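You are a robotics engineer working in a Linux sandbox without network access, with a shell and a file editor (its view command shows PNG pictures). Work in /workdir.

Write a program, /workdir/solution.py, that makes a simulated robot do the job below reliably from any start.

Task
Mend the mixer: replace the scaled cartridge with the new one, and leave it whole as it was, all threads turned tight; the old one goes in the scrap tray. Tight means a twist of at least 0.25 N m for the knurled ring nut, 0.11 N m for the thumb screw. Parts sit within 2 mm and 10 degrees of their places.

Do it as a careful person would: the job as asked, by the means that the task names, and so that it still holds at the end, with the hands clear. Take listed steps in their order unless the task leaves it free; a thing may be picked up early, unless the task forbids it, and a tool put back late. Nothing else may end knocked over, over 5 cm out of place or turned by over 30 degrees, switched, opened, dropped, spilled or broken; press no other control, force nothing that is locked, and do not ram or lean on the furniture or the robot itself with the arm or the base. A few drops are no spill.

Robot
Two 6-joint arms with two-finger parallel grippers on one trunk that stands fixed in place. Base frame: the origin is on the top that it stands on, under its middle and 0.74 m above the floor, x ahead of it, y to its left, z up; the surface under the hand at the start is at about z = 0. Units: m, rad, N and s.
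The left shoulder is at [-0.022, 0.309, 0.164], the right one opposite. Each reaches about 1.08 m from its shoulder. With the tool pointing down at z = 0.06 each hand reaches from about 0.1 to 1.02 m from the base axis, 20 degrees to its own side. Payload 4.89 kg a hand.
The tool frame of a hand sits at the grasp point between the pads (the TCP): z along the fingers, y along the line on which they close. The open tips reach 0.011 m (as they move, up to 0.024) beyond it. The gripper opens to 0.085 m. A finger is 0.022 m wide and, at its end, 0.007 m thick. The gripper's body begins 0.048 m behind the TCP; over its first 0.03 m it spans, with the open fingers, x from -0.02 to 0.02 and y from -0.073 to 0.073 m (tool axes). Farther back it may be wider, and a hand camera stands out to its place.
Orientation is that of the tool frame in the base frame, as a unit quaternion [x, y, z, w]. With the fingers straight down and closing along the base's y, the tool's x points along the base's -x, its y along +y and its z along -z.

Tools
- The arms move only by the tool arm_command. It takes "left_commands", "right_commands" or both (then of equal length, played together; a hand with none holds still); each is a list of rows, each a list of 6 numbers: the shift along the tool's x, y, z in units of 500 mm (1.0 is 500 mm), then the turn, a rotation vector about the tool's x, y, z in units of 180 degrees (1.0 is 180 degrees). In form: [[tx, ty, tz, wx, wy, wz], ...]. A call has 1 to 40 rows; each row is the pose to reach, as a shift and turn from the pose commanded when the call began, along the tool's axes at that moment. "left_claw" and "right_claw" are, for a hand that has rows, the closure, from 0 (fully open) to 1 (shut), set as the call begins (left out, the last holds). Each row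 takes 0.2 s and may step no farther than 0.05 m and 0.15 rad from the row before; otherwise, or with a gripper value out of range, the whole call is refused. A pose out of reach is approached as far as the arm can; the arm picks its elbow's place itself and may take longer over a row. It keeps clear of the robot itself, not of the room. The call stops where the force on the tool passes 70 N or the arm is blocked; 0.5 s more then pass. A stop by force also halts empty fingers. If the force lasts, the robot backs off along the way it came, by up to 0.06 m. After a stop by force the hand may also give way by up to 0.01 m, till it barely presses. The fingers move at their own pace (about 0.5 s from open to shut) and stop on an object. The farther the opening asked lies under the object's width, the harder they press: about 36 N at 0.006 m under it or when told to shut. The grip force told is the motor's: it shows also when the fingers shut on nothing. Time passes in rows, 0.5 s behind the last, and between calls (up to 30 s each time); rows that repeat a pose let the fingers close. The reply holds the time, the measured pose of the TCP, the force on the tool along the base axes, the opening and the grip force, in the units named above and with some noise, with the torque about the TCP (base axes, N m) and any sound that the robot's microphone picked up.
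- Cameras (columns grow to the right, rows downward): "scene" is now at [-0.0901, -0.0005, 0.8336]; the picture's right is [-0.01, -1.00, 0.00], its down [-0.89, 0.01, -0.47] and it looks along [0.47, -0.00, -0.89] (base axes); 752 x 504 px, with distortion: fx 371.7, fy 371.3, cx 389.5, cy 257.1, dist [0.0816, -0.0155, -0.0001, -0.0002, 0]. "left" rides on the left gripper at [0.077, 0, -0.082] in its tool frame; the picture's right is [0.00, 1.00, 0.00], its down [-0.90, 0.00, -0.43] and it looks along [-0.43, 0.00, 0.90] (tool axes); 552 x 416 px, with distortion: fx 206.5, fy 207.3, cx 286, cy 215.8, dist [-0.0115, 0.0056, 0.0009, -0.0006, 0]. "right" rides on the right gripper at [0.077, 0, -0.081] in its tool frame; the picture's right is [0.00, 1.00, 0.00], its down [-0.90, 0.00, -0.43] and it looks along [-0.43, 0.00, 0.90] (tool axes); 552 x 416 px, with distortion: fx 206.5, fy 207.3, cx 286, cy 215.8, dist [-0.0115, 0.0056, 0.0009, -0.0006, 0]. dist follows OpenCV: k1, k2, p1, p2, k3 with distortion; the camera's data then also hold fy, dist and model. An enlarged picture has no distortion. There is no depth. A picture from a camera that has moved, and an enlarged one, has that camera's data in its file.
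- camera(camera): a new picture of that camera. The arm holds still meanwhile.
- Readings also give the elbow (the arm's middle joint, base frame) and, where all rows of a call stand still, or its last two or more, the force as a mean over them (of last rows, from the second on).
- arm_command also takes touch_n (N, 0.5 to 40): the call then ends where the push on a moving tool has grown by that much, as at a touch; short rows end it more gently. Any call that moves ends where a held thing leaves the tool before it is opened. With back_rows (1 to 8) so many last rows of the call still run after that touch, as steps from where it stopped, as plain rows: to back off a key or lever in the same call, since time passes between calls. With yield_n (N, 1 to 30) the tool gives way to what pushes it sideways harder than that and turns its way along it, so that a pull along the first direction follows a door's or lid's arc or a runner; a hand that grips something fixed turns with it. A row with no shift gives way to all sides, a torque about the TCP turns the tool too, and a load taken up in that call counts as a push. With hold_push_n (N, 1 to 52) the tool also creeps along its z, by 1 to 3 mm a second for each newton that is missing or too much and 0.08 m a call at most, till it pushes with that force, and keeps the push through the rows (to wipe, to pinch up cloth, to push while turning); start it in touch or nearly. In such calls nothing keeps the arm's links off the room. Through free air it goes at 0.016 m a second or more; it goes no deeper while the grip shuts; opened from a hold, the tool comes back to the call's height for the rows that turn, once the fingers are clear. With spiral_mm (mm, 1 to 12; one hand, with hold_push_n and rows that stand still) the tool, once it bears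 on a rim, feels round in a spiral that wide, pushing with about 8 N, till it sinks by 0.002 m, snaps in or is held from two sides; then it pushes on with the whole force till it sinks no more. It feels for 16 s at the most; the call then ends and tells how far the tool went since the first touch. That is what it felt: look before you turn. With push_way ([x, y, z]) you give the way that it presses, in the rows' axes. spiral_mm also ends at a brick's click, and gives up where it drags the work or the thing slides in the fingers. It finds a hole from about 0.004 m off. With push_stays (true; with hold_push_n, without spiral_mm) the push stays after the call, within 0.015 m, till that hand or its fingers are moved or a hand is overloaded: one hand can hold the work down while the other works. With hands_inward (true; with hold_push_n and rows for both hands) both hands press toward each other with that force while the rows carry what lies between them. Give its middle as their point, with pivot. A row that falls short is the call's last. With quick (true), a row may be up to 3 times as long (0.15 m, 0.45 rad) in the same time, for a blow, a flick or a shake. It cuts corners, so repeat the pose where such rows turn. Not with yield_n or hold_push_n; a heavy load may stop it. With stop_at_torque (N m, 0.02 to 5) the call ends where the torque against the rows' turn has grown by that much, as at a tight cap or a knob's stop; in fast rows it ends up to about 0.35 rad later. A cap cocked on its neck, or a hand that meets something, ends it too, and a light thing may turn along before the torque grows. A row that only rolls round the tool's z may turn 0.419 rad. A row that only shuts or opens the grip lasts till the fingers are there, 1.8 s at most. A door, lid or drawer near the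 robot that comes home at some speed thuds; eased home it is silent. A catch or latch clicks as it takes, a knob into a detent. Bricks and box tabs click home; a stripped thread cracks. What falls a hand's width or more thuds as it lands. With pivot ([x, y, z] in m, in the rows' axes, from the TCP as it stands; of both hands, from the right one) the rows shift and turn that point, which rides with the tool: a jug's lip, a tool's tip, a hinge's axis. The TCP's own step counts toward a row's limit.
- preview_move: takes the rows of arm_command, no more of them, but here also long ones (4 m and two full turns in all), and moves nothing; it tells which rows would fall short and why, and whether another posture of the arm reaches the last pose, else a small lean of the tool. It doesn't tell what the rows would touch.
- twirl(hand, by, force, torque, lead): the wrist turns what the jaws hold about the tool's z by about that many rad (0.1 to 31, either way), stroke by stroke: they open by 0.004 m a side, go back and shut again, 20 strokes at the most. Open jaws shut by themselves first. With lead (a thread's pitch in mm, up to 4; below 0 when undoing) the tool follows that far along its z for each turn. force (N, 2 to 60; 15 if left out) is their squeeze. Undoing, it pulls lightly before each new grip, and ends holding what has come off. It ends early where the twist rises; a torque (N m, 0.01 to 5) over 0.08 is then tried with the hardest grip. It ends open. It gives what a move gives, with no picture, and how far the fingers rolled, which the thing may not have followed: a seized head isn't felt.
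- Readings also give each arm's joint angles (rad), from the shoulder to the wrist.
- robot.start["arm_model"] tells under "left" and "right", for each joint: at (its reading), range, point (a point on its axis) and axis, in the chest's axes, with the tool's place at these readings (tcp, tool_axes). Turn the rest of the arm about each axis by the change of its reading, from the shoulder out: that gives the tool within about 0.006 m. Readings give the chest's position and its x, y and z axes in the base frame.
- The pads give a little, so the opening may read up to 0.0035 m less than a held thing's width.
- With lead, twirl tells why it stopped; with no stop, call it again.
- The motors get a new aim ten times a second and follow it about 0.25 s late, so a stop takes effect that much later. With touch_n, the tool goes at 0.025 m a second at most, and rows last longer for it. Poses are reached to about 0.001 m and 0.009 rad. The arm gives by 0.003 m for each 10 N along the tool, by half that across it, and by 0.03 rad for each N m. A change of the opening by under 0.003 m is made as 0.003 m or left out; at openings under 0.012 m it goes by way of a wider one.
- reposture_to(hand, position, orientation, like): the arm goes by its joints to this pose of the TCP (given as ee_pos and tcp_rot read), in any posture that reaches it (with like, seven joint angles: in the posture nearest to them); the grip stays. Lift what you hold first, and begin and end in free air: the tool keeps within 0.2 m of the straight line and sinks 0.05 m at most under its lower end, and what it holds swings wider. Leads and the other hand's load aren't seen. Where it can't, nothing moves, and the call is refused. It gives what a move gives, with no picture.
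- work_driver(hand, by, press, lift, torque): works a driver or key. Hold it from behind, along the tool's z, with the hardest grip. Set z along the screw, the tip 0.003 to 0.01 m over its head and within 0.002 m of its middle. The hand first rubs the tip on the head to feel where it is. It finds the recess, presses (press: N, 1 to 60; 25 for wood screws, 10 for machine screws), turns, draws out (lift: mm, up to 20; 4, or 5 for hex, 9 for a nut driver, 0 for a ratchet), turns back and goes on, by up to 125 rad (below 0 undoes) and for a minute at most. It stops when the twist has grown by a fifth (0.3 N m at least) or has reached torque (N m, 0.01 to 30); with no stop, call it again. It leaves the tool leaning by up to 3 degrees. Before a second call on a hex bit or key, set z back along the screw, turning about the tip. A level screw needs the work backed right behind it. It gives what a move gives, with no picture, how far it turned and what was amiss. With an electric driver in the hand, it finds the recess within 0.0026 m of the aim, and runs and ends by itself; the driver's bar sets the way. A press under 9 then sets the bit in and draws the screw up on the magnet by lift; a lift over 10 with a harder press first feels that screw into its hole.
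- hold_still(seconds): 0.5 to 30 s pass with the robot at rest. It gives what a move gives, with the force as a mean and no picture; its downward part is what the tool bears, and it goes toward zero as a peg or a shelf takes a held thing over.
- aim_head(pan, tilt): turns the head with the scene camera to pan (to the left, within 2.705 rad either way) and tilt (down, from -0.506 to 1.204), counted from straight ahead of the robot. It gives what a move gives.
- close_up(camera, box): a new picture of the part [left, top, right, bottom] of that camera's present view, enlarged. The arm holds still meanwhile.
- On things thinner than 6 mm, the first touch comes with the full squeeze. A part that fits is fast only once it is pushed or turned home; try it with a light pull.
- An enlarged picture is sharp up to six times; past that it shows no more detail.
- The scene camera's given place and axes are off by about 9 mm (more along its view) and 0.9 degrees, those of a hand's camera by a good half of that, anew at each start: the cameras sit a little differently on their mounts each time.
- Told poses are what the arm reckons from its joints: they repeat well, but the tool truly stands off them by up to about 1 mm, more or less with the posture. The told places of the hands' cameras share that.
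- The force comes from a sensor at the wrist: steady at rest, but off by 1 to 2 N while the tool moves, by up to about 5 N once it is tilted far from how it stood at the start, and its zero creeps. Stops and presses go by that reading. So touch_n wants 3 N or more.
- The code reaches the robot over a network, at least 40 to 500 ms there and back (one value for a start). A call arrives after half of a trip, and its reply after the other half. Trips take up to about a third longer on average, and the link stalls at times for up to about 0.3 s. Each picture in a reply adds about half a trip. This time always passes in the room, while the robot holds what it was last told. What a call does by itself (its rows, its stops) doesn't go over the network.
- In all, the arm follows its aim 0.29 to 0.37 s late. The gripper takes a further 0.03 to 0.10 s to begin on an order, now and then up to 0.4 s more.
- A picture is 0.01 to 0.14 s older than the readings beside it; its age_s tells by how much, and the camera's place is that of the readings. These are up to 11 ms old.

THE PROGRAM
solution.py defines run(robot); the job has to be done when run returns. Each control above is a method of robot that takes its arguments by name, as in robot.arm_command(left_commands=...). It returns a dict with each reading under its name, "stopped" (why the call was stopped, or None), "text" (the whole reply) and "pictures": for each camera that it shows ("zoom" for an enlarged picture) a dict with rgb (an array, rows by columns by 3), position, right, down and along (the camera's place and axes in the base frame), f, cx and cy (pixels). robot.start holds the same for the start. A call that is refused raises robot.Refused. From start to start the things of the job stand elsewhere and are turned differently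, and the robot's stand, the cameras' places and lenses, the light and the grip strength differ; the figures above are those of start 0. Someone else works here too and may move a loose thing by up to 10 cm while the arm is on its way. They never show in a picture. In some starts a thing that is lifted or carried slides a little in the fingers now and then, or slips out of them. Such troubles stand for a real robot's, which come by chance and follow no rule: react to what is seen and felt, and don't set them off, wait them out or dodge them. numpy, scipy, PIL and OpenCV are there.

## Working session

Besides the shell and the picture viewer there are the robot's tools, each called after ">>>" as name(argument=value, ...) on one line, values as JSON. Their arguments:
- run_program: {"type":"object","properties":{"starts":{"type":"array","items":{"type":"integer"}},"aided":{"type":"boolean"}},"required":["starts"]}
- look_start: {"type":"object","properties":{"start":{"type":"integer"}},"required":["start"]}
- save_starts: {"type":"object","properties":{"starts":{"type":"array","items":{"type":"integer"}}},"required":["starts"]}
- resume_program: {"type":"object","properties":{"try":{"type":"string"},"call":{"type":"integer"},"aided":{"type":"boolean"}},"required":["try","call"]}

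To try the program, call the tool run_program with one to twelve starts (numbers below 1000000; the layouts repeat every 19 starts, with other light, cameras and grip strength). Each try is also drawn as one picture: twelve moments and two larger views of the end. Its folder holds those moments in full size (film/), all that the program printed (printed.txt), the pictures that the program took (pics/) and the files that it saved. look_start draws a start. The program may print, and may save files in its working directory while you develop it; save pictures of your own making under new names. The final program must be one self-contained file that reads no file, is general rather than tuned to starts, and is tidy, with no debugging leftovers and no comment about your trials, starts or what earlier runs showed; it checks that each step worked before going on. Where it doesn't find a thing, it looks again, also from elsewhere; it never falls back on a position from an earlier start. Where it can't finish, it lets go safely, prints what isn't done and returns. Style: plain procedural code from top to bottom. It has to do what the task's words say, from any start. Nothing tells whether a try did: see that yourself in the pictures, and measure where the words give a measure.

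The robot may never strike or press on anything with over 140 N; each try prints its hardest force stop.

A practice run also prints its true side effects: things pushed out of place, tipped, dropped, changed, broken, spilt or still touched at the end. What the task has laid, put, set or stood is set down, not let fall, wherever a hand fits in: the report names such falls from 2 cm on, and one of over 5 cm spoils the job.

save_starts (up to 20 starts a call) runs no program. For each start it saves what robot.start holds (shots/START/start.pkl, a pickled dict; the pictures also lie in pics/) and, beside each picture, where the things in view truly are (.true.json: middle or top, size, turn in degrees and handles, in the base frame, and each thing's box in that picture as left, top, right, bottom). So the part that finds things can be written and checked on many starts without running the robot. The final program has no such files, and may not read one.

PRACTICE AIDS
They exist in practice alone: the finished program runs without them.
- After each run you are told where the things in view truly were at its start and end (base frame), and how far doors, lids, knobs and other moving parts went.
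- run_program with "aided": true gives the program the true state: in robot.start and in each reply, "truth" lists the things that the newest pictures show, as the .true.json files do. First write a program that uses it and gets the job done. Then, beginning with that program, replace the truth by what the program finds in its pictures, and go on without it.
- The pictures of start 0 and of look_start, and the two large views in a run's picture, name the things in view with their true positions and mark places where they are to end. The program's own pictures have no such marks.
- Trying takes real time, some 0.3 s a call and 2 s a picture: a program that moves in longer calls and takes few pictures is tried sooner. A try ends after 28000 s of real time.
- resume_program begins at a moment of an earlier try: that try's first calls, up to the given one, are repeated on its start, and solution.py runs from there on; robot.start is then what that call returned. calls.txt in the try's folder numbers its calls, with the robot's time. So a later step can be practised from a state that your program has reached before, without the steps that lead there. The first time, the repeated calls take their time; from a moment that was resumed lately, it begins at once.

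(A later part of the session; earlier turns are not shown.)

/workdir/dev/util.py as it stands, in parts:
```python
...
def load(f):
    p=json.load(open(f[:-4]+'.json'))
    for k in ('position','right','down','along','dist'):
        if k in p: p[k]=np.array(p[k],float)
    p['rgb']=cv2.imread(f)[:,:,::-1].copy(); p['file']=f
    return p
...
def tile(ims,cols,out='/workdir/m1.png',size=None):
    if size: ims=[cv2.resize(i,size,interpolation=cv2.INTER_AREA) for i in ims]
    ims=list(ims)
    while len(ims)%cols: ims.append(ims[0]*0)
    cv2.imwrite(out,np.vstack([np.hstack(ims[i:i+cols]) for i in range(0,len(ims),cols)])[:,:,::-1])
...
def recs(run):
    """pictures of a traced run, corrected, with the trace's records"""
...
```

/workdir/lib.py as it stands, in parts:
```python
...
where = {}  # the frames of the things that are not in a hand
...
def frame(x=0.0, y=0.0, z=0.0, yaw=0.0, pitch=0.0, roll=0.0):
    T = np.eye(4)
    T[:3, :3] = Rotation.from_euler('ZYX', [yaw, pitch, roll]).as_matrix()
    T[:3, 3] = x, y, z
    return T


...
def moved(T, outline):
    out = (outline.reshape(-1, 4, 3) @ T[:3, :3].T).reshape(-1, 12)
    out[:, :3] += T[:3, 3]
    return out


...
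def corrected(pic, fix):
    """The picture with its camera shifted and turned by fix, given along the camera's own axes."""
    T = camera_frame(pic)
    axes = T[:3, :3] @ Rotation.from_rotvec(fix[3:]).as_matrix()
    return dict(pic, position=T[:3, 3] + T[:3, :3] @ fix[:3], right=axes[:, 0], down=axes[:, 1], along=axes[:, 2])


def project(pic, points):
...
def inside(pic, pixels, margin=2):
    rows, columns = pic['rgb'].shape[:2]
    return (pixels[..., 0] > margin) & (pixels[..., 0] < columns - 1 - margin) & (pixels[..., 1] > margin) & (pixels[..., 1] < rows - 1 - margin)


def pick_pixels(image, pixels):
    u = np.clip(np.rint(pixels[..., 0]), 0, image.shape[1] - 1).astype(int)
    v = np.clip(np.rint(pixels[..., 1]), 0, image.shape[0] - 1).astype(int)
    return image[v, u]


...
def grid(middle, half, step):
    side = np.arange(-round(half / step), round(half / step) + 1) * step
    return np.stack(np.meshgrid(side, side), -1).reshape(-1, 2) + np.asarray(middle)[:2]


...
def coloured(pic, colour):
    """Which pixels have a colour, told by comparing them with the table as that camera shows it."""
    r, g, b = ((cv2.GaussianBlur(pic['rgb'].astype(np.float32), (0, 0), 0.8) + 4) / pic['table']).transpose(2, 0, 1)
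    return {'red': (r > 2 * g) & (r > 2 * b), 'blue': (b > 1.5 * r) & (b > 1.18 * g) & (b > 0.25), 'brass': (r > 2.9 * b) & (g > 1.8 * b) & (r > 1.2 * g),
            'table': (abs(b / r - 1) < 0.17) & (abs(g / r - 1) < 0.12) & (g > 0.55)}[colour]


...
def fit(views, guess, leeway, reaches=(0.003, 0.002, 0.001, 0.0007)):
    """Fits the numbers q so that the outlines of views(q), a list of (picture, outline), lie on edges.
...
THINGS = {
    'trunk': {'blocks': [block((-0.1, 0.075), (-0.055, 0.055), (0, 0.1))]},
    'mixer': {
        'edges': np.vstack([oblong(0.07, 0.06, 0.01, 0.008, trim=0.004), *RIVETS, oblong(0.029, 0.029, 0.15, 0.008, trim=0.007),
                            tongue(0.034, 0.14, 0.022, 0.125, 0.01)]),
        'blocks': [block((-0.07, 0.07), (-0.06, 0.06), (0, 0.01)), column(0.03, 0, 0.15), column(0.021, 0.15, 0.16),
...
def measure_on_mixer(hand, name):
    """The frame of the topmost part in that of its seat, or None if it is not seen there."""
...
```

View /workdir/m1.png

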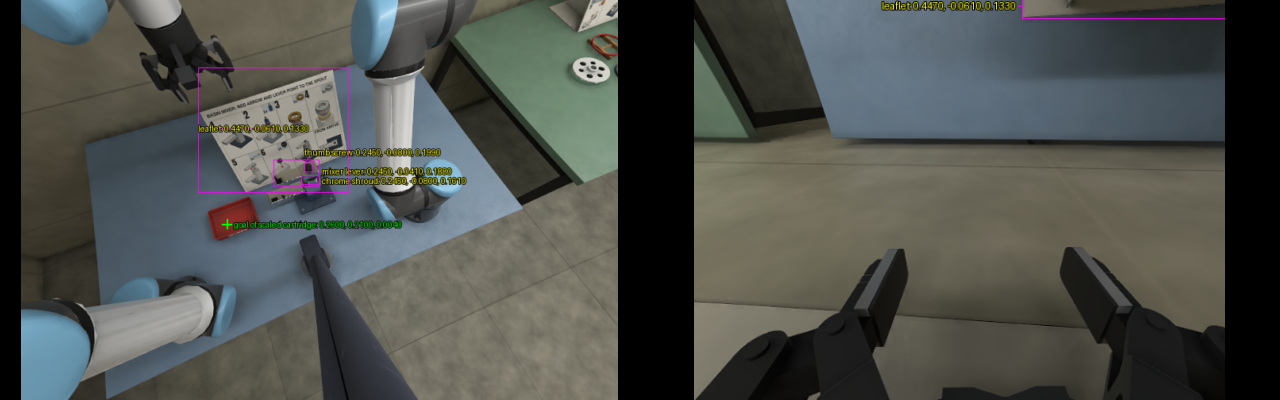

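```bash
cd /workdir && python3 - <<'E'
import pickle,glob,sys,numpy as np,json
sys.path.insert(0,'dev'); from util import *; from lib import *
ims=[]
for s in range(19):
    p=load(glob.glob(f'shots/{s}/pics/*scene.png')[0])
    px=project(p,np.insert(grid((0.25,0),0.25,0.02),2,0,1)); p['table']=np.median(pick_pixels(p['rgb'],px[inside(p,px)]),0)+4
    xs=np.arange(0.95,-0.35,-0.005); ys=np.arange(0.9,-0.9,-0.005)
    P=np.stack([*np.meshgrid(xs,ys,indexing='ij'),np.zeros((len(xs),len(ys)))],-1)
    px=project(p,P); im=pick_pixels(p['rgb'],px)*inside(p,px)[...,None]; m=pick_pixels(coloured(p,'table'),px)&inside(p,px)
    cols=(abs(ys)<0.45); frac=m[:,cols].mean(1); ok=xs[frac>0.2]
    print(s,round(ok.max(),2),round(ok.min(),2),end=' | ')
    im=np.ascontiguousarray(im.astype(np.uint8)); cv2.line(im,(0,40),(360,40),(255,0,0)); cv2.putText(im,str(s),(5,20),0,0.6,(255,255,0),2); ims.append(im)
tile(ims,5)
E
```

```text
0 0.77 -0.09 | 1 0.87 -0.04 | 2 0.7 -0.19 | 3 0.75 -0.11 | 4 0.71 -0.15 | 5 0.71 -0.16 | 6 0.81 -0.05 | 7 0.83 -0.04 | 8 0.81 -0.06 | 9 0.83 -0.04 | 10 0.71 -0.15 | 11 0.78 -0.1 | 12 0.76 -0.1 | 13 0.78 -0.08 | 14 0.79 -0.11 | 15 0.82 -0.05 | 16 0.74 -0.12 | 17 0.74 -0.06 | 18 0.75 -0.11 | 
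```

View /workdir/m1.png

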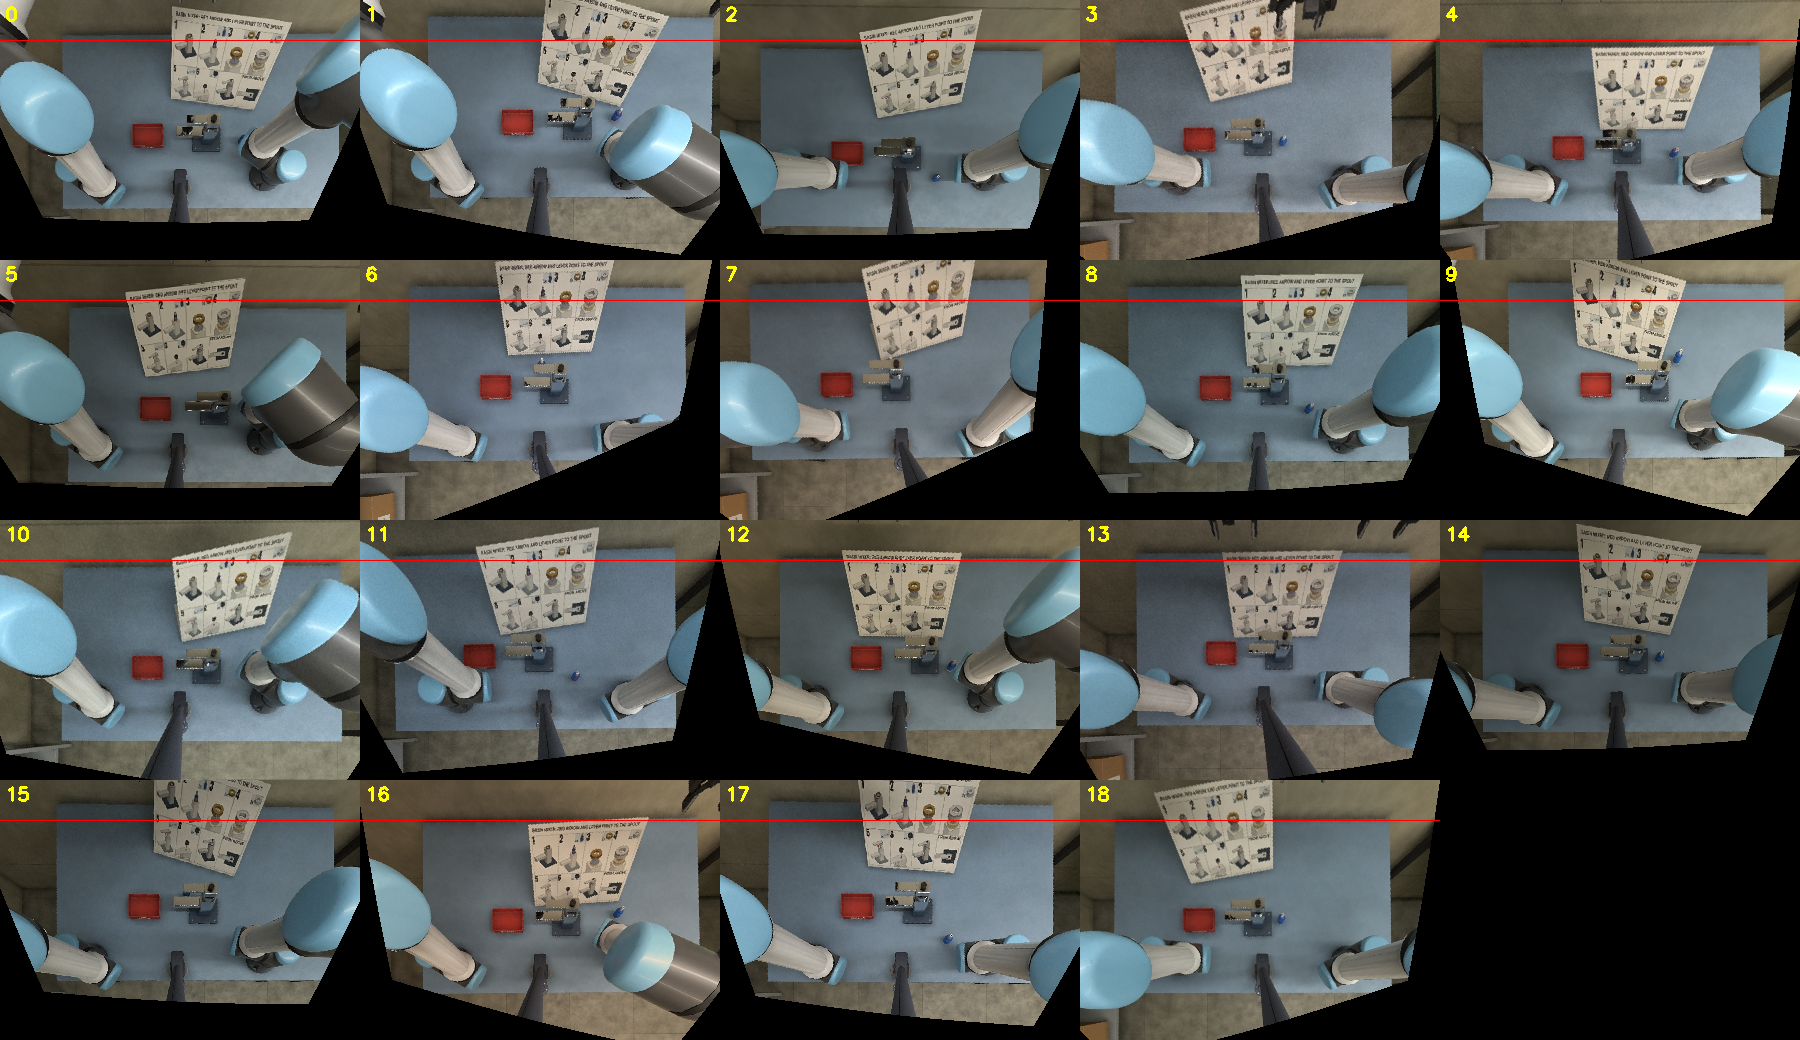

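```bash
cd /workdir && cat > t9.py <<'E'
import sys,time; sys.path.insert(0,'dev')
from util import *; import lib; from lib import *
np.set_printoptions(precision=2,suppress=True,linewidth=160)
for run in '025_start0 025_start3 025_start5 026_start1 026_start2 026_start4 026_start6 026_start7 026_start9'.split():
    D=recs(run)
    a=[r for r in D if r['caller']==('trim_camera',)][0]; b=[r for r in D if r['caller']==('measure_on_mixer','left','ring nut')][0]
    M=a['where']['mixer']; e=moved(M@frame(z=0.152),THINGS['ring nut']['edges']); f0=a['fixes']['left']
    q,sh=fit(lambda q:[(corrected(r['raw'],f0+q),e) for r in (a,b)],[0]*6,[0.002,0.002,0.004,0.003,0.003,1e-5],(0.002,0.0015,0.001,0.0007,0.0005))
    q1,sh1=fit(lambda q:[(corrected(r['raw'],f0+q),e) for r in (a,)],[0]*6,[0.002,0.002,0.004,1e-5,1e-5,1e-5],(0.002,0.0015,0.001,0.0007,0.0005))
    print(run,f0*1000,q*1000,round(sh,2),'| one view',q1[:3]*1000)
    out=[]
    for r in D:
        c=r['caller']
        if c and c[0]=='measure_on_mixer':
            where.clear(); where.update(r['where']); lib.close_up=lambda *x:dict(corrected(r['raw'],f0+q),table=np.array([109,120,127.]))
            T=measure_on_mixer('left',c[2]); out.append(f"{c[2].split()[-1]}{T[:3,3]*1000}" if T is not None else 'None')
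    print('    ',' '.join(out[:9]))
E
python3 t9.py; grep -h "measure_in_hand True" runs/02[56]*/trace.txt | sed 's/.*True <\[//; s/\] yaw.*tilt \([0-9.]*\)> world.*/ \1/' | awk '{if ($1>2.5||$1<-2.5||$4>2) print}'
```

```text
025_start0 [ 0.14  1.26 12.64 -9.67  1.96  0.06] [-0.2   0.94  2.27 -1.28 -0.2  -0.  ] 0.81 | one view [-0.09  0.5   0.96]
     cartridge[-0.01  0.1   2.22] nut[0.1  0.09 0.14] shroud[-0.24  0.09  0.14] lever[0.26 0.51 0.17] screw[-0.03  0.23 -0.13]
025_start3 [-1.73  3.04  4.23 -4.17  6.54  6.86] [ 0.6   0.82 -0.23  0.96 -0.93 -0.  ] 0.72 | one view [0.79 0.92 0.58]
     cartridge[ 0.16 -0.07  0.44] nut[0.53 0.19 1.29] shroud[ 0.41 -0.46  0.73] lever[ 0.01 -0.26  0.19] screw[ 0.07 -0.21 -0.06]
025_start5 [  2.68  -1.71  12.53 -12.7    9.88   4.42] [-0.06  0.84  2.55 -1.51 -0.79 -0.  ] 0.8 | one view [0.21 0.56 0.88]
     cartridge[0.21 0.13 1.11] nut[0.19 0.09 0.27] shroud[-0.25 -0.02  1.53] shroud[-0.14 -0.01  1.6 ] shroud[-0.26  0.11 -0.1 ] lever[-0.17  0.13 -1.03] screw[-0.03  0.18 -0.03]
026_start1 [ 4.36 -1.95  1.54  2.02  6.26  1.15] [-0.13  0.48  0.2  -0.09 -0.48 -0.  ] 0.58 | one view [0.85 1.34 1.14]
     cartridge[ 0.21 -0.08 -0.64] nut[ 0.65 -0.3   1.55] nut[ 0.46 -0.27  1.97] nut[ 0.54 -0.14  1.79] nut[ 0.73 -0.34  1.49]
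026_start2 [ 1.18 -1.01 14.21 -2.93 -4.88 -3.01] [-0.02  0.95  0.13 -0.23  0.67  0.  ] 0.59 | one view [-0.82  1.35  0.93]
     cartridge[0.02 0.03 1.31] nut[-0.04  0.68  1.29] nut[-0.2   0.59  1.47] nut[-0.21  0.63  1.34] nut[-0.21  0.67  0.84] shroud[-0.2   0.38  1.61]
026_start4 [ 3.07  0.16  2.2  -2.76  0.54 -1.09] [ 0.19  0.51  1.11 -0.9  -1.63 -0.  ] 0.77 | one view [0.17 0.52 0.79]
     cartridge[ 0.17 -0.    0.15] nut[ 0.54 -0.04  0.76]
026_start6 [-3.13 -2.7   9.7   0.62  0.08  2.96] [ 0.24  0.45  2.1  -1.92 -0.59 -0.  ] 0.83 | one view [0.27 0.27 0.84]
     cartridge[0.11 0.1  0.43] nut[0.18 0.15 0.35]
026_start7 [-1.32 -0.42 -2.18  5.13  7.39  3.5 ] [-0.6   1.09 -0.22  0.49  0.98  0.  ] 0.67 | one view [-0.62  1.14  0.14]
     cartridge[-0.24  0.04  0.6 ] nut[-0.69  0.44  1.56] nut[-0.7   0.33  0.81] shroud[-0.43  0.16  1.99]
026_start9 [-3.32 -1.09  6.44  3.8  -1.78  0.81] [ 0.11  0.29 -1.44  0.07  0.16  0.  ] 0.64 | one view [0.46 1.78 1.15]
     cartridge[-0.17 -0.15 -0.11] nut[-0.1   0.48  2.31] nut[0.03 0.55 2.24] nut[-0.07  0.52  2.34]
-2.4 -0.2 28.1 2.7
-0.7  0.4 27.8 2.3
-2.   0.1 27.2 2.9
 1.7  0.2 26.3 3.6
-0.6 -0.1 28.3 2.5
 1.   0.3 25.8 4.4
-2.  -0.1 31.1 5.5
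-2.5 -0.3 28.2 5.7
```

```bash
cd /workdir && ls && ls dev src && cat dev/build.sh && cat src/a_vision.py
```

```text
__pycache__
dev
lib.py
m1.png
m2.png
pics
runs
shots
solution.py
src
start0
t1.py
t2.py
t3.py
t4.py
t5.py
t6.py
t7.py
t8.py
t9.py
dev:
base.py
build.sh
e1.py
e10.py
e11.py
e12.py
e13.py
e14.py
e2.py
e3.py
e4.py
e5.py
e6.py
e7.py
e8.py
e9.py
ed.py
lib.sh
mk.sh
mont.py
tr.sh
trace.py
truth.py
util.py
x1.py
z.sh

src:
a_vision.py
b_things.py
c_motion.py
d_finding.py
e_job.py
#!/bin/bash
cd /workdir; cat src/[a-e]_*.py > lib.py; cat lib.py "$@" > solution.py; python3 -m py_compile solution.py; wc -l lib.py
import math

import cv2
import numpy as np
from scipy.ndimage import map_coordinates
from scipy.spatial.transform import Rotation

UP = np.array([0.0, 0.0, 1.0])
FLIP = np.diag([-1.0, 1.0, -1.0, 1.0])

state = {}  # the robot, its last reading, its cameras' mounts and what it holds
where = {}  # the frames of the things that are not in a hand


class Setback(Exception):
    """A step did not work."""


# ---------------------------------------------------------------- frames

def frame(x=0.0, y=0.0, z=0.0, yaw=0.0, pitch=0.0, roll=0.0):
    T = np.eye(4)
    T[:3, :3] = Rotation.from_euler('ZYX', [yaw, pitch, roll]).as_matrix()
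    T[:3, 3] = x, y, z
    return T


def carry(T, points):
    return np.asarray(points, float) @ T[:3, :3].T + T[:3, 3]


def yaw_of(T):
    return math.atan2(-T[0, 1], T[1, 1])


def near(angle, to, period=2 * math.pi):
    """The equivalent of an angle that lies nearest to another."""
    return angle + period * round((to - angle) / period)


# ---------------------------------------------------------------- outlines
# An outline has one row for each edge point: place, tangent, and the normals of the two faces that meet there.

def circle(radius, z, face=1.0, count=48):
    a = (np.arange(count) + 0.5) * 2 * math.pi / count
    out = np.c_[np.cos(a), np.sin(a), 0 * a]
    return np.c_[radius * out + z * UP, np.cross(UP, out), out, np.tile(face * UP, (count, 1))]


def lines(corners, z, gap, face=1.0, closed=True, trim=0.0):
    corners = np.c_[corners, np.full(len(corners), z)]
    rows = []
    for a, b in list(zip(corners, np.roll(corners, -1, 0)))[:len(corners) - (not closed)]:
        length = np.linalg.norm(b - a)
        along = (b - a) / length
        count = max(2, int((length - 2 * trim) / gap + 0.37))
        for s in trim + (np.arange(count) + 0.5) / count * (length - 2 * trim):
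            rows.append(np.r_[a + s * along, along, np.cross(along, UP), face * UP])
    return np.array(rows)


def oblong(half_x, half_y, z, gap, face=1.0, trim=0.0):
    return lines([(half_x, -half_y), (half_x, half_y), (-half_x, half_y), (-half_x, -half_y)], z, gap, face, trim=trim)


def moved(T, outline):
    out = (outline.reshape(-1, 4, 3) @ T[:3, :3].T).reshape(-1, 12)
    out[:, :3] += T[:3, 3]
    return out


def facing(pic, outline):
    """Which edge points border a face that is turned to the camera."""
    view = pic['position'] - outline[:, :3]
    return np.maximum((view * outline[:, 6:9]).sum(1), (view * outline[:, 9:12]).sum(1)) > 0


# ---------------------------------------------------------------- pictures

def camera_frame(pic):
    T = np.eye(4)
    T[:3] = np.c_[pic['right'], pic['down'], pic['along'], pic['position']]
    return T


def corrected(pic, fix):
    """The picture with its camera shifted and turned by fix, given along the camera's own axes."""
    T = camera_frame(pic)
    axes = T[:3, :3] @ Rotation.from_rotvec(fix[3:]).as_matrix()
    return dict(pic, position=T[:3, 3] + T[:3, :3] @ fix[:3], right=axes[:, 0], down=axes[:, 1], along=axes[:, 2])


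def project(pic, points):
    d = np.asarray(points, float) - pic['position']
    depth = np.maximum(d @ pic['along'], 1e-3)
    x, y = d @ pic['right'] / depth, d @ pic['down'] / depth
    if 'dist' in pic:
        k1, k2, p1, p2, k3 = pic['dist']
        r2 = np.minimum(x * x + y * y, 4.0)
        gain = 1 + r2 * (k1 + r2 * (k2 + r2 * k3))
        x, y = x * gain + 2 * p1 * x * y + p2 * (r2 + 2 * x * x), y * gain + p1 * (r2 + 2 * y * y) + 2 * p2 * x * y
    return np.stack([pic['cx'] + pic['f'] * x, pic['cy'] + pic.get('fy', pic['f']) * y], -1)


def pixel_size(pic, points):
    return np.maximum((np.asarray(points) - pic['position']) @ pic['along'], 1e-3) / pic['f']


def tones(pic, blur):
    """The picture's logarithm, so that edges count alike in light and in shade."""
    return cv2.GaussianBlur(np.log(pic['rgb'].astype(np.float32) + 25), (0, 0), blur)


def normals(pic, outline):
    pixels = project(pic, outline[..., :3])
    along = project(pic, outline[..., :3] + 1e-4 * outline[..., 3:6]) - pixels
    along /= np.linalg.norm(along, axis=-1, keepdims=True) + 1e-12
    return pixels, np.stack([along[..., 1], -along[..., 0]], -1)


def inside(pic, pixels, margin=2):
    rows, columns = pic['rgb'].shape[:2]
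    return (pixels[..., 0] > margin) & (pixels[..., 0] < columns - 1 - margin) & (pixels[..., 1] > margin) & (pixels[..., 1] < rows - 1 - margin)


def pick_pixels(image, pixels):
    u = np.clip(np.rint(pixels[..., 0]), 0, image.shape[1] - 1).astype(int)
    v = np.clip(np.rint(pixels[..., 1]), 0, image.shape[0] - 1).astype(int)
    return image[v, u]


def edge_field(pic, spread):
    """Edge directions as doubled angles, of length near 1 on a clear edge, spread over so many pixels."""
    image = tones(pic, max(0.7, 0.3 * spread))
    slope = cv2.Sobel(image, cv2.CV_32F, 1, 0) / 8 + 1j * cv2.Sobel(image, cv2.CV_32F, 0, 1) / 8
    power, doubled = (abs(slope) ** 2).sum(2), (slope ** 2).sum(2)
    doubled /= power + (0.045 / max(1.0, 0.4 * spread)) ** 2
    return cv2.GaussianBlur(doubled.real, (0, 0), 0.5 * spread) + 1j * cv2.GaussianBlur(doubled.imag, (0, 0), 0.5 * spread)


def sweep(pic, outline, poses, places, step, count=1, apart=0.02):
    """The best matches (score, frame) of an outline in any of these poses, shifted to any of these places."""
    places = np.c_[places, np.zeros(len(places))]
    field = edge_field(pic, max(1.0, step / np.median(pixel_size(pic, places + poses[0][:3, 3]))))
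    scores = np.zeros((len(poses), len(places)))
    for i, T in enumerate(poses):
        edges = moved(T, outline)
        for first in range(0, len(places), 2000):
            rows = np.repeat(edges[None], len(places[first:first + 2000]), 0)
            rows[..., :3] += places[first:first + 2000, None]
            view = pic['position'] - rows[..., :3]
            shown = np.maximum((view * rows[..., 6:9]).sum(-1), (view * rows[..., 9:12]).sum(-1)) > 0
            pixels, across = normals(pic, rows)
            match = (pick_pixels(field, pixels) * (across[..., 0] - 1j * across[..., 1]) ** 2).real
            scores[i, first:first + 2000] = (match * shown * inside(pic, pixels)).sum(1) / np.maximum(shown.sum(1), 1)
    best = []
    for _ in range(count):
        i, j = np.unravel_index(np.argmax(scores), scores.shape)
        best.append((scores[i, j], frame(*places[j]) @ poses[i]))
        scores[:, np.linalg.norm(places - places[j], axis=1) < apart] = -1
    return best


def grid(middle, half, step):
    side = np.arange(-round(half / step), round(half / step) + 1) * step
    return np.stack(np.meshgrid(side, side), -1).reshape(-1, 2) + np.asarray(middle)[:2]


def search(pic, outline, z, places, step, yaws):
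    """The best match (score, frame) of an upright outline: a rough sweep, then a fine one round its best few."""
    turns = (yaws[1] - yaws[0]) * np.linspace(-0.6, 0.6, 5) if len(yaws) > 1 else [0]
    rough = sweep(pic, outline[::2], [frame(z=z, yaw=yaw) for yaw in yaws], places, step, 5, 3 * step)
    fine = [sweep(pic, outline, [frame(z=z, yaw=yaw_of(T) + turn) for turn in turns], grid(T[:2, 3], step, step / 3), step / 3)[0] for _, T in rough]
    return max(fine, key=lambda match: match[0])


def coloured(pic, colour):
    """Which pixels have a colour, told by comparing them with the table as that camera shows it."""
    r, g, b = ((cv2.GaussianBlur(pic['rgb'].astype(np.float32), (0, 0), 0.8) + 4) / pic['table']).transpose(2, 0, 1)
    return {'red': (r > 2 * g) & (r > 2 * b), 'blue': (b > 1.5 * r) & (b > 1.18 * g) & (b > 0.25), 'brass': (r > 2.9 * b) & (g > 1.8 * b) & (r > 1.2 * g),
            'table': (abs(b / r - 1) < 0.17) & (abs(g / r - 1) < 0.12) & (g > 0.55)}[colour]


def edges_near(pic, image, outline, reach):
    """For each edge point, the likeliest edge within reach across it: its pixel, the way across and its clearness."""
    pixels, across = normals(pic, outline)
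    span = np.maximum(reach / pixel_size(pic, outline[:, :3]), 1.5)
    steps = np.linspace(-1.25, 1.25, 41)
    along = np.c_[-across[:, 1], across[:, 0]] * np.clip(0.0005 / pixel_size(pic, outline[:, :3]), 0.7, 3)[:, None]
    probes = pixels[:, None] + steps[None, :, None] * span[:, None, None] * across[:, None]
    profile = sum(np.stack([map_coordinates(image[..., c], (probes + k * along[:, None])[..., ::-1].transpose(2, 0, 1), order=1, mode='nearest')
                            for c in range(3)], -1) for k in (-1, 0, 1)) / 3
    slope = np.linalg.norm(np.gradient(profile, axis=1), axis=-1) / (span[:, None] * (steps[1] - steps[0]))
    peak = (slope[:, 1:-1] >= slope[:, :-2]) & (slope[:, 1:-1] > slope[:, 2:])
    clear = slope ** 2 / (slope ** 2 + 0.04 ** 2)
    at = np.argmax(peak * (np.sqrt(slope) * clear * np.exp(-0.5 * (steps / 0.7) ** 2))[:, 1:-1], 1) + 1
    k = np.arange(len(at))
    a, b, c = slope[k, at - 1], slope[k, at], slope[k, at + 1]
    offset = (steps[at] + (steps[1] - steps[0]) * np.clip(0.5 * (a - c) / np.minimum(a - 2 * b + c, -1e-9), -0.5, 0.5)) * span
    return pixels + offset[:, None] * across, across, clear[k, at] * peak[k, at - 1] * inside(pic, pixels)


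def fit(views, guess, leeway, reaches=(0.003, 0.002, 0.001, 0.0007)):
    """Fits the numbers q so that the outlines of views(q), a list of (picture, outline), lie on edges.

    Returns q and the share of the outlines that was found.
    """
    guess, leeway = np.asarray(guess, float), np.asarray(leeway, float)
    images = [tones(pic, 1.0) for pic, _ in views(guess)]
    free, unit = np.zeros(len(guess)), np.eye(len(guess))

    def gaps(free):
        return np.concatenate([((project(pic, edges[shown, :3]) - pixels) * across).sum(1) * pixel_size(pic, edges[shown, :3])
                               for (pic, edges), (shown, pixels, across, _) in zip(views(guess + free * leeway), found)])

    for reach in reaches:
        found = []
        for (pic, edges), image in zip(views(guess + free * leeway), images):
            shown = facing(pic, edges) & inside(pic, project(pic, edges[:, :3]))
            found.append((shown, *edges_near(pic, image, edges[shown], reach)))
        clear, gap, step = np.concatenate([entry[3] for entry in found]), gaps(free), 0 * free
        slopes = np.stack([(gaps(free + 0.01 * way) - gap) / 0.01 for way in unit], 1)
        for _ in range(8):
            weighted = slopes.T * clear / (1 + ((gap + slopes @ step) / (0.4 * reach)) ** 2) / 0.0008 ** 2
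            step = np.linalg.solve(weighted @ slopes + unit, -weighted @ gap - free)
        free = free + step
    last = views(guess + free * leeway)
    tolerance = max(0.0005, 0.7 * np.median(pixel_size(last[0][0], last[0][1][:, :3])))
    return guess + free * leeway, (clear * (abs(gaps(free)) < tolerance)).sum() / sum(facing(*view).sum() for view in last)
```

```bash
cd /workdir && cat src/b_things.py
```

```text
# ---------------------------------------------------------------- the things of the job
# A thing's frame lies at its foot, on its axis, with x along the spout, the blade or the arrow.
# edges: its outline; blocks: boxes that hold it; seat: the height of its foot on the mixer;
# grasp: the height of the TCP over its foot; width and opening: the jaws on it and round it.

def block(x, y, z):
    return np.array([x, y, z], float).T


def column(half, low, high):
    return block((-half, half), (-half, half), (low, high))


def tongue(start, end, half, z, gap):
    return lines([(start, -half), (end, -half), (end, half), (start, half)], z, gap, closed=False, trim=0.003)


RIVETS = [moved(frame(x, y), circle(0.0035, 0.0125, count=8)) for x in (-0.056, 0.056) for y in (-0.046, 0.046)]
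CARTRIDGE = {
    'edges': np.vstack([oblong(0.00495, 0.00495, 0.0836, 0.0012, trim=0.0008), circle(0.0025, 0.084, count=8), circle(0.0127, 0.0617, count=32),
                        circle(0.0126, 0.05, -1, 32), circle(0.0171, 0.05, count=32), circle(0.0172, 0.014, -1, 32), circle(0.0172, 0.0065, -1, 32)]),
    'blocks': [column(0.0175, 0, 0.084)], 'turns': 1,
    'seat': 0.111, 'entry': 0.049, 'push': 15, 'grasp': 0.0775, 'width': 0.026, 'opening': 0.05}
THINGS = {
    'trunk': {'blocks': [block((-0.1, 0.075), (-0.055, 0.055), (0, 0.1))]},
    'mixer': {
        'edges': np.vstack([oblong(0.07, 0.06, 0.01, 0.008, trim=0.004), *RIVETS, oblong(0.029, 0.029, 0.15, 0.008, trim=0.007),
                            tongue(0.034, 0.14, 0.022, 0.125, 0.01)]),
        'blocks': [block((-0.07, 0.07), (-0.06, 0.06), (0, 0.01)), column(0.03, 0, 0.15), column(0.021, 0.15, 0.16),
                   block((0, 0.142), (-0.023, 0.023), (0.085, 0.13))]},
    'leaflet': {
        'edges': moved(frame(-0.022, 0, 0.133, pitch=-1.055), oblong(0.1525, 0.21, 0, 0.02)),
        'blocks': [block((0.0125 * k - 0.097, 0.097), (-0.21, 0.21), (0, 0.0222 * (k + 1))) for k in range(12)]},
    'scrap tray': {
        'edges': oblong(0.075, 0.055, 0.032, 0.008, trim=0.006),
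        'blocks': [block((-0.075, 0.075), (-0.055, 0.055), (0, 0.032))], 'turns': 36, 'colour': 'red'},
    'thumb screw': {
        'edges': circle(0.0103, 0.024, count=32),
        'blocks': [column(0.0105, 0.013, 0.024)], 'turns': 1,
        'seat': 0.187, 'grasp': 0.0395, 'width': 0.0208, 'opening': 0.034, 'pitch': 0.0008, 'thread': 0.0032, 'drag': 0.06, 'twists': (0.2, 0.16, 0.13)},
    'lever': {
        'edges': np.vstack([oblong(0.0252, 0.021, 0.025, 0.004, trim=0.006), tongue(0.026, 0.1055, 0.017, 0.0205, 0.005)]),
        'blocks': [block((-0.026, 0.026), (-0.022, 0.022), (0, 0.025)), column(0.0105, 0.025, 0.04), block((0, 0.106), (-0.017, 0.017), (0.01, 0.023))],
        'turns': 36, 'seat': 0.175, 'entry': 0.021, 'push': 10, 'grasp': 0.026, 'width': 0.044, 'opening': 0.064},
    'shroud': {
        'edges': np.vstack([circle(0.0281, 0.021), circle(0.0139, 0.021, count=32), circle(0.0285, 0, -1)]),
        'blocks': [column(0.029, 0, 0.021)], 'turns': 1,
        'seat': 0.15, 'entry': 0.015, 'push': 10, 'grasp': 0.0245, 'width': 0.058, 'opening': 0.076},
    'ring nut': {
        'edges': np.vstack([circle(0.0244, 0.013), circle(0.0136, 0.013, count=32), circle(0.0245, 0, -1)]),
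        'blocks': [column(0.0255, 0, 0.013)], 'turns': 1, 'colour': 'brass',
        'seat': 0.152, 'entry': 0.013, 'push': 6, 'grasp': 0.0235, 'width': 0.0505, 'opening': 0.066,
        'pitch': 0.0015, 'thread': 0.0045, 'drag': 0.12, 'twists': (0.38, 0.33, 0.28)},
    'old cartridge': CARTRIDGE,
    'new cartridge': dict(CARTRIDGE, colour='blue')}


def unhidden(pic, outline, T, blocks):
    """The edge points that none of these blocks, given in the frame T, hides from the camera."""
    points, eye = carry(np.linalg.inv(T), outline[:, :3]), carry(np.linalg.inv(T), pic['position'])
    free = np.ones(len(points), bool)
    for low, high in blocks:
        a, b = (low + 0.0015 - points) / (eye - points + 1e-9), (high - 0.0015 - points) / (eye - points + 1e-9)
        enter, leave = np.minimum(a, b).max(1), np.maximum(a, b).min(1)
        free &= (enter > leave) | (enter < 0)
    return free


def room(balls, without=()):
    """The least gap between any of these balls (x, y, z, radius) and the things on the table."""
    gaps = [1.0]
    for name in where.keys() - set(without):
        centres = carry(np.linalg.inv(where[name]), balls[:, :3])
        for low, high in THINGS[name]['blocks']:
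            gaps.append((np.linalg.norm(np.maximum(np.maximum(low - centres, centres - high), 0), axis=1) - balls[:, 3]).min())
    return min(gaps)


def sole(name, T):
    """Small balls that cover the undersides of a part in the frame T."""
    points = [(x, y, low[2]) for low, high in THINGS[name]['blocks']
              for x in np.linspace(low[0], high[0], 2 + int((high[0] - low[0]) / 0.02)) for y in np.linspace(low[1], high[1], 3)]
    return np.c_[carry(T, points), np.zeros(len(points))]


def seat(name):
    return where['mixer'] @ frame(z=THINGS[name]['seat'])


def on_mixer(name):
    return name in where and where[name][2, 3] > 0.1
```

```bash
cd /workdir && cat src/c_motion.py
```

```text
# ---------------------------------------------------------------- the arms
# A stand is a downward tool pose about an arm's base: heading, reach, height and yaw.

SIDE = {'left': 1.0, 'right': -1.0}
OFFSET = 0.1345  # how far the tool passes beside the arm's first axis
PARKED = {'left': (0.5, 0.45, 0.4, 0.5), 'right': (-2.5, 0.5, 0.4, -2.5)}
STILL = [0.0] * 6
STROKE = 5.6


def call(control, **arguments):
    reply = getattr(state['robot'], control)(**arguments)
    if 'left_ee_pos' in reply:
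        state['reading'] = reply
    return reply


def read(hand, what):
    return np.array(state['reading'][f'{hand}_{what}'], float)


def tool(hand):
    T = frame(*read(hand, 'ee_pos'))
    T[:3, :3] = Rotation.from_quat(read(hand, 'tcp_rot')).as_matrix()
    return T


def stand_at(hand, place, yaw=None):
    away = np.asarray(place[:2]) - state['bases'][hand]
    radius = max(np.linalg.norm(away), OFFSET)
    heading = math.atan2(away[1], away[0]) + SIDE[hand] * math.asin(OFFSET / radius)
    return np.array([heading, math.sqrt(radius ** 2 - OFFSET ** 2), place[2], heading if yaw is None else near(yaw, heading)])


def stand_now(hand):
    joints = read(hand, 'joint angles')
    return np.r_[stand_at(hand, read(hand, 'ee_pos'))[:3], near(yaw_of(tool(hand)), SIDE[hand] * (joints[6] - joints[0]))]


def stand_frame(hand, stand):
    heading, reach, z, yaw = stand
    return frame(*state['bases'][hand], z, heading) @ frame(reach, -SIDE[hand] * OFFSET, 0, yaw - heading) @ FLIP


def arm_balls(hand, T, opening):
    """Balls that cover the fingers, the gripper, its camera and the wrist, with the tool at T."""
    half = opening / 2
    fingers = [(0, side * y, z, radius) for side in (-1, 1)
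               for y, z, radius in ((half + 0.003, 0.012, 0.012), (half + 0.006, -0.008, 0.013), (half + 0.014, -0.032, 0.018), (0.05, -0.064, 0.024))]
    gripper = np.array(fingers + [(0, 0, -0.09, 0.04), (0, 0, -0.14, 0.045), (0, 0, -0.2, 0.045), (0.077, 0, -0.09, 0.035)])
    wrist = np.array([(0, 0, 0, 0.05), (-0.1, 0, 0, 0.05), (-0.1, 0.07, 0, 0.05), (-0.1, 0.14, 0, 0.05), (-0.2, 0.13, 0.03, 0.05), (-0.3, 0.13, 0.06, 0.055)])
    joint = frame(*carry(T, (0, 0, -0.242)), stand_at(hand, T[:3, 3])[0])
    return np.r_[np.c_[carry(T, gripper[:, :3]), gripper[:, 3]], np.c_[carry(joint, wrist[:, :3] * (1, SIDE[hand], 1)), wrist[:, 3]]]


def order(hand, rows, opening=None, **options):
    """One arm command. Raises a Setback where the arm runs into something or loses what it holds."""
    options[hand + '_commands'] = [[float(value) for value in row] for row in rows]
    if opening is not None:
        options[hand + '_claw'] = 1 - opening / 0.085
    stopped = call('arm_command', **options)['stopped'] or ''
    if state['held'] and state['held']['hand'] == hand and not holds(hand, state['held']['name']):
        name = let_go()
        raise Setback(f'the {name} slipped out of the fingers')
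    if stopped and 'asked' not in stopped and 'spiral_mm' not in options:
        raise Setback(stopped)
    return bool(stopped)


def holds(hand, name):
    return -0.004 < read(hand, 'width') - THINGS[name]['width'] < 0.003


def let_go():
    """Notes that the held part has left the hand, and where."""
    held, state['held'] = state['held'], None
    where[held['name']] = tool(held['hand']) @ held['grasp']
    return held['name']


def jaws(hand, opening):
    order(hand, [STILL] * 2, opening)


def play(hand, frames, opening=None, **options):
    """Leads the tool through these frames. Tells whether a touch ended it."""
    while frames:
        rows = []
        for T in np.linalg.inv(tool(hand)) @ np.array(frames[:40]):
            rows.append(np.r_[T[:3, 3] / 0.5, Rotation.from_matrix(T[:3, :3]).as_rotvec() / math.pi])
            if np.linalg.norm(rows[-1][3:]) > 0.94:
                break
        if order(hand, rows, opening, **options):
            return True
        frames = frames[len(rows):]
    return False


def straight(start, end, step):
    shift, turn = end[:3, 3] - start[:3, 3], Rotation.from_matrix(end[:3, :3] @ start[:3, :3].T).as_rotvec()
    count = max(1, math.ceil(np.linalg.norm(shift) / step), math.ceil(np.linalg.norm(turn) / 0.12))
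    frames = [frame(*(start[:3, 3] + shift * k / count)) for k in range(1, count + 1)]
    for k, T in enumerate(frames, 1):
        T[:3, :3] = Rotation.from_rotvec(turn * k / count).as_matrix() @ start[:3, :3]
    return frames


def route(hand, end, opening):
    """The frames that lead round the arm's base to a stand, up over whatever is on the way and down again."""
    start, held = stand_now(hand), state['held']
    load = held if held and held['hand'] == hand else None
    turn, out, _, roll = np.abs(end - start)
    length = math.hypot(turn * max(start[1], end[1]), out + turn * OFFSET)
    stands = np.linspace(start, end, 1 + max(1, math.ceil(max(length / 0.034, roll / 0.135))))
    needed = []
    for share, (heading, reach, _, yaw) in zip(np.linspace(0, 1, len(stands)), stands):
        T = stand_frame(hand, (heading, reach, 0, yaw))
        balls = np.vstack([arm_balls(hand, T, max(read(hand, 'width'), opening or 0))] + ([sole(load['name'], T @ load['grasp'])] if load else []))
        z = min(start[2], end[2]) if length < 0.03 else 0.11 - (balls[:, 2] - balls[:, 3]).min()
        margin = 0.004 if length < 0.03 else min(0.02 + 0.3 * length * min(share, 1 - share), 0.045)
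        while z < 0.6 and room(balls + (0, 0, z, 0)) < margin:
            z += 0.006
        needed.append(z)
    needed = np.r_[start[2], np.maximum(needed[:-1], needed[1:]), end[2]]
    needed = np.maximum(needed[:-1], needed[1:])
    heights = np.minimum(np.maximum.accumulate(needed), np.maximum.accumulate(needed[::-1])[::-1])
    stands[:, 2] = (heights - 0.024 * np.abs(np.arange(len(stands))[:, None] - np.arange(len(stands)))).max(1)
    frames = [stand_frame(hand, stand) for stand in stands]
    return straight(tool(hand), frames[0], 0.04) + frames[1:] + straight(frames[-1], stand_frame(hand, end), 0.04)


def parked(hand):
    return np.abs(stand_now(hand) - PARKED[hand]).max() < 0.05


def travel(hand, end, opening=None):
    """Goes to a stand, once the other arm is out of the way."""
    other = 'left' if hand == 'right' else 'right'
    if end is not PARKED[hand] and not parked(other):
        travel(other, PARKED[other])
    frames = route(hand, np.array(end, float), opening)
    goal = frames[-1]
    play(hand, frames + [goal] * 2, opening)
    if np.linalg.norm(read(hand, 'ee_pos') - goal[:3, 3]) > 0.003:
        play(hand, straight(tool(hand), goal, 0.02) + [goal] * 2)
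    if np.linalg.norm(read(hand, 'ee_pos') - goal[:3, 3]) > 0.005:
        raise Setback(f'the {hand} hand cannot reach where it should go')


def park():
    for hand in ('right', 'left'):
        if not parked(hand):
            travel(hand, PARKED[hand])


def in_reach(hand, end, opening):
    """Tells whether the hand can go to a stand from a little over it."""
    frames = route(hand, end + (0, 0, 0.045, 0), opening) + [stand_frame(hand, end)]
    rolls = -np.unwrap([yaw_of(T) for T in [tool(hand)] + frames])
    rows = [[*map(float, (np.linalg.inv(tool(hand)) @ T)[:3, 3] / 0.5), 0.0, 0.0, float(roll - rolls[0]) / math.pi] for T, roll in zip(frames, rolls[1:])]
    return 'every row is in reach' in call('preview_move', **{hand + '_commands': rows[::-1 - len(rows) // 30][::-1]})['text']


def lower(hand, goal, gentle=0.0, beyond=0.0):
    """Feels its way down to the frame goal, slowly over the last part. Returns how far over it the tool ended."""
    start = tool(hand)
    height = start[2, 3] - goal[2, 3]
    top, slow, end = frame(z=max(height - 0.004, gentle)) @ goal, frame(z=gentle) @ goal, frame(z=-beyond) @ goal
    frames = straight(start, top, 0.004) + straight(top, slow, 0.005) + straight(slow, end, 0.0015)
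    play(hand, frames, touch_n=4)
    return read(hand, 'ee_pos')[2] - goal[2, 3]


def rows_for(rise, roll, count):
    return [[0, 0, -rise * k / count / 0.5, 0, 0, roll * k / count / math.pi] for k in range(1, count + 1)]


def lift(hand, height, opening=None):
    order(hand, rows_for(height, 0, math.ceil(height / 0.012)), opening)


def bring_to_centre(hand):
    """Shuts the jaws on a part of the mixer, and lets the hand follow its pull until it bears no more sideways."""
    before = tool(hand)
    jaws(hand, 0)
    pull = (np.linalg.inv(before) @ tool(hand))[1, 3]
    if abs(pull) > 0.0006:
        order(hand, [[0, pull / 0.5, 0, 0, 0, 0]] * 2)
```

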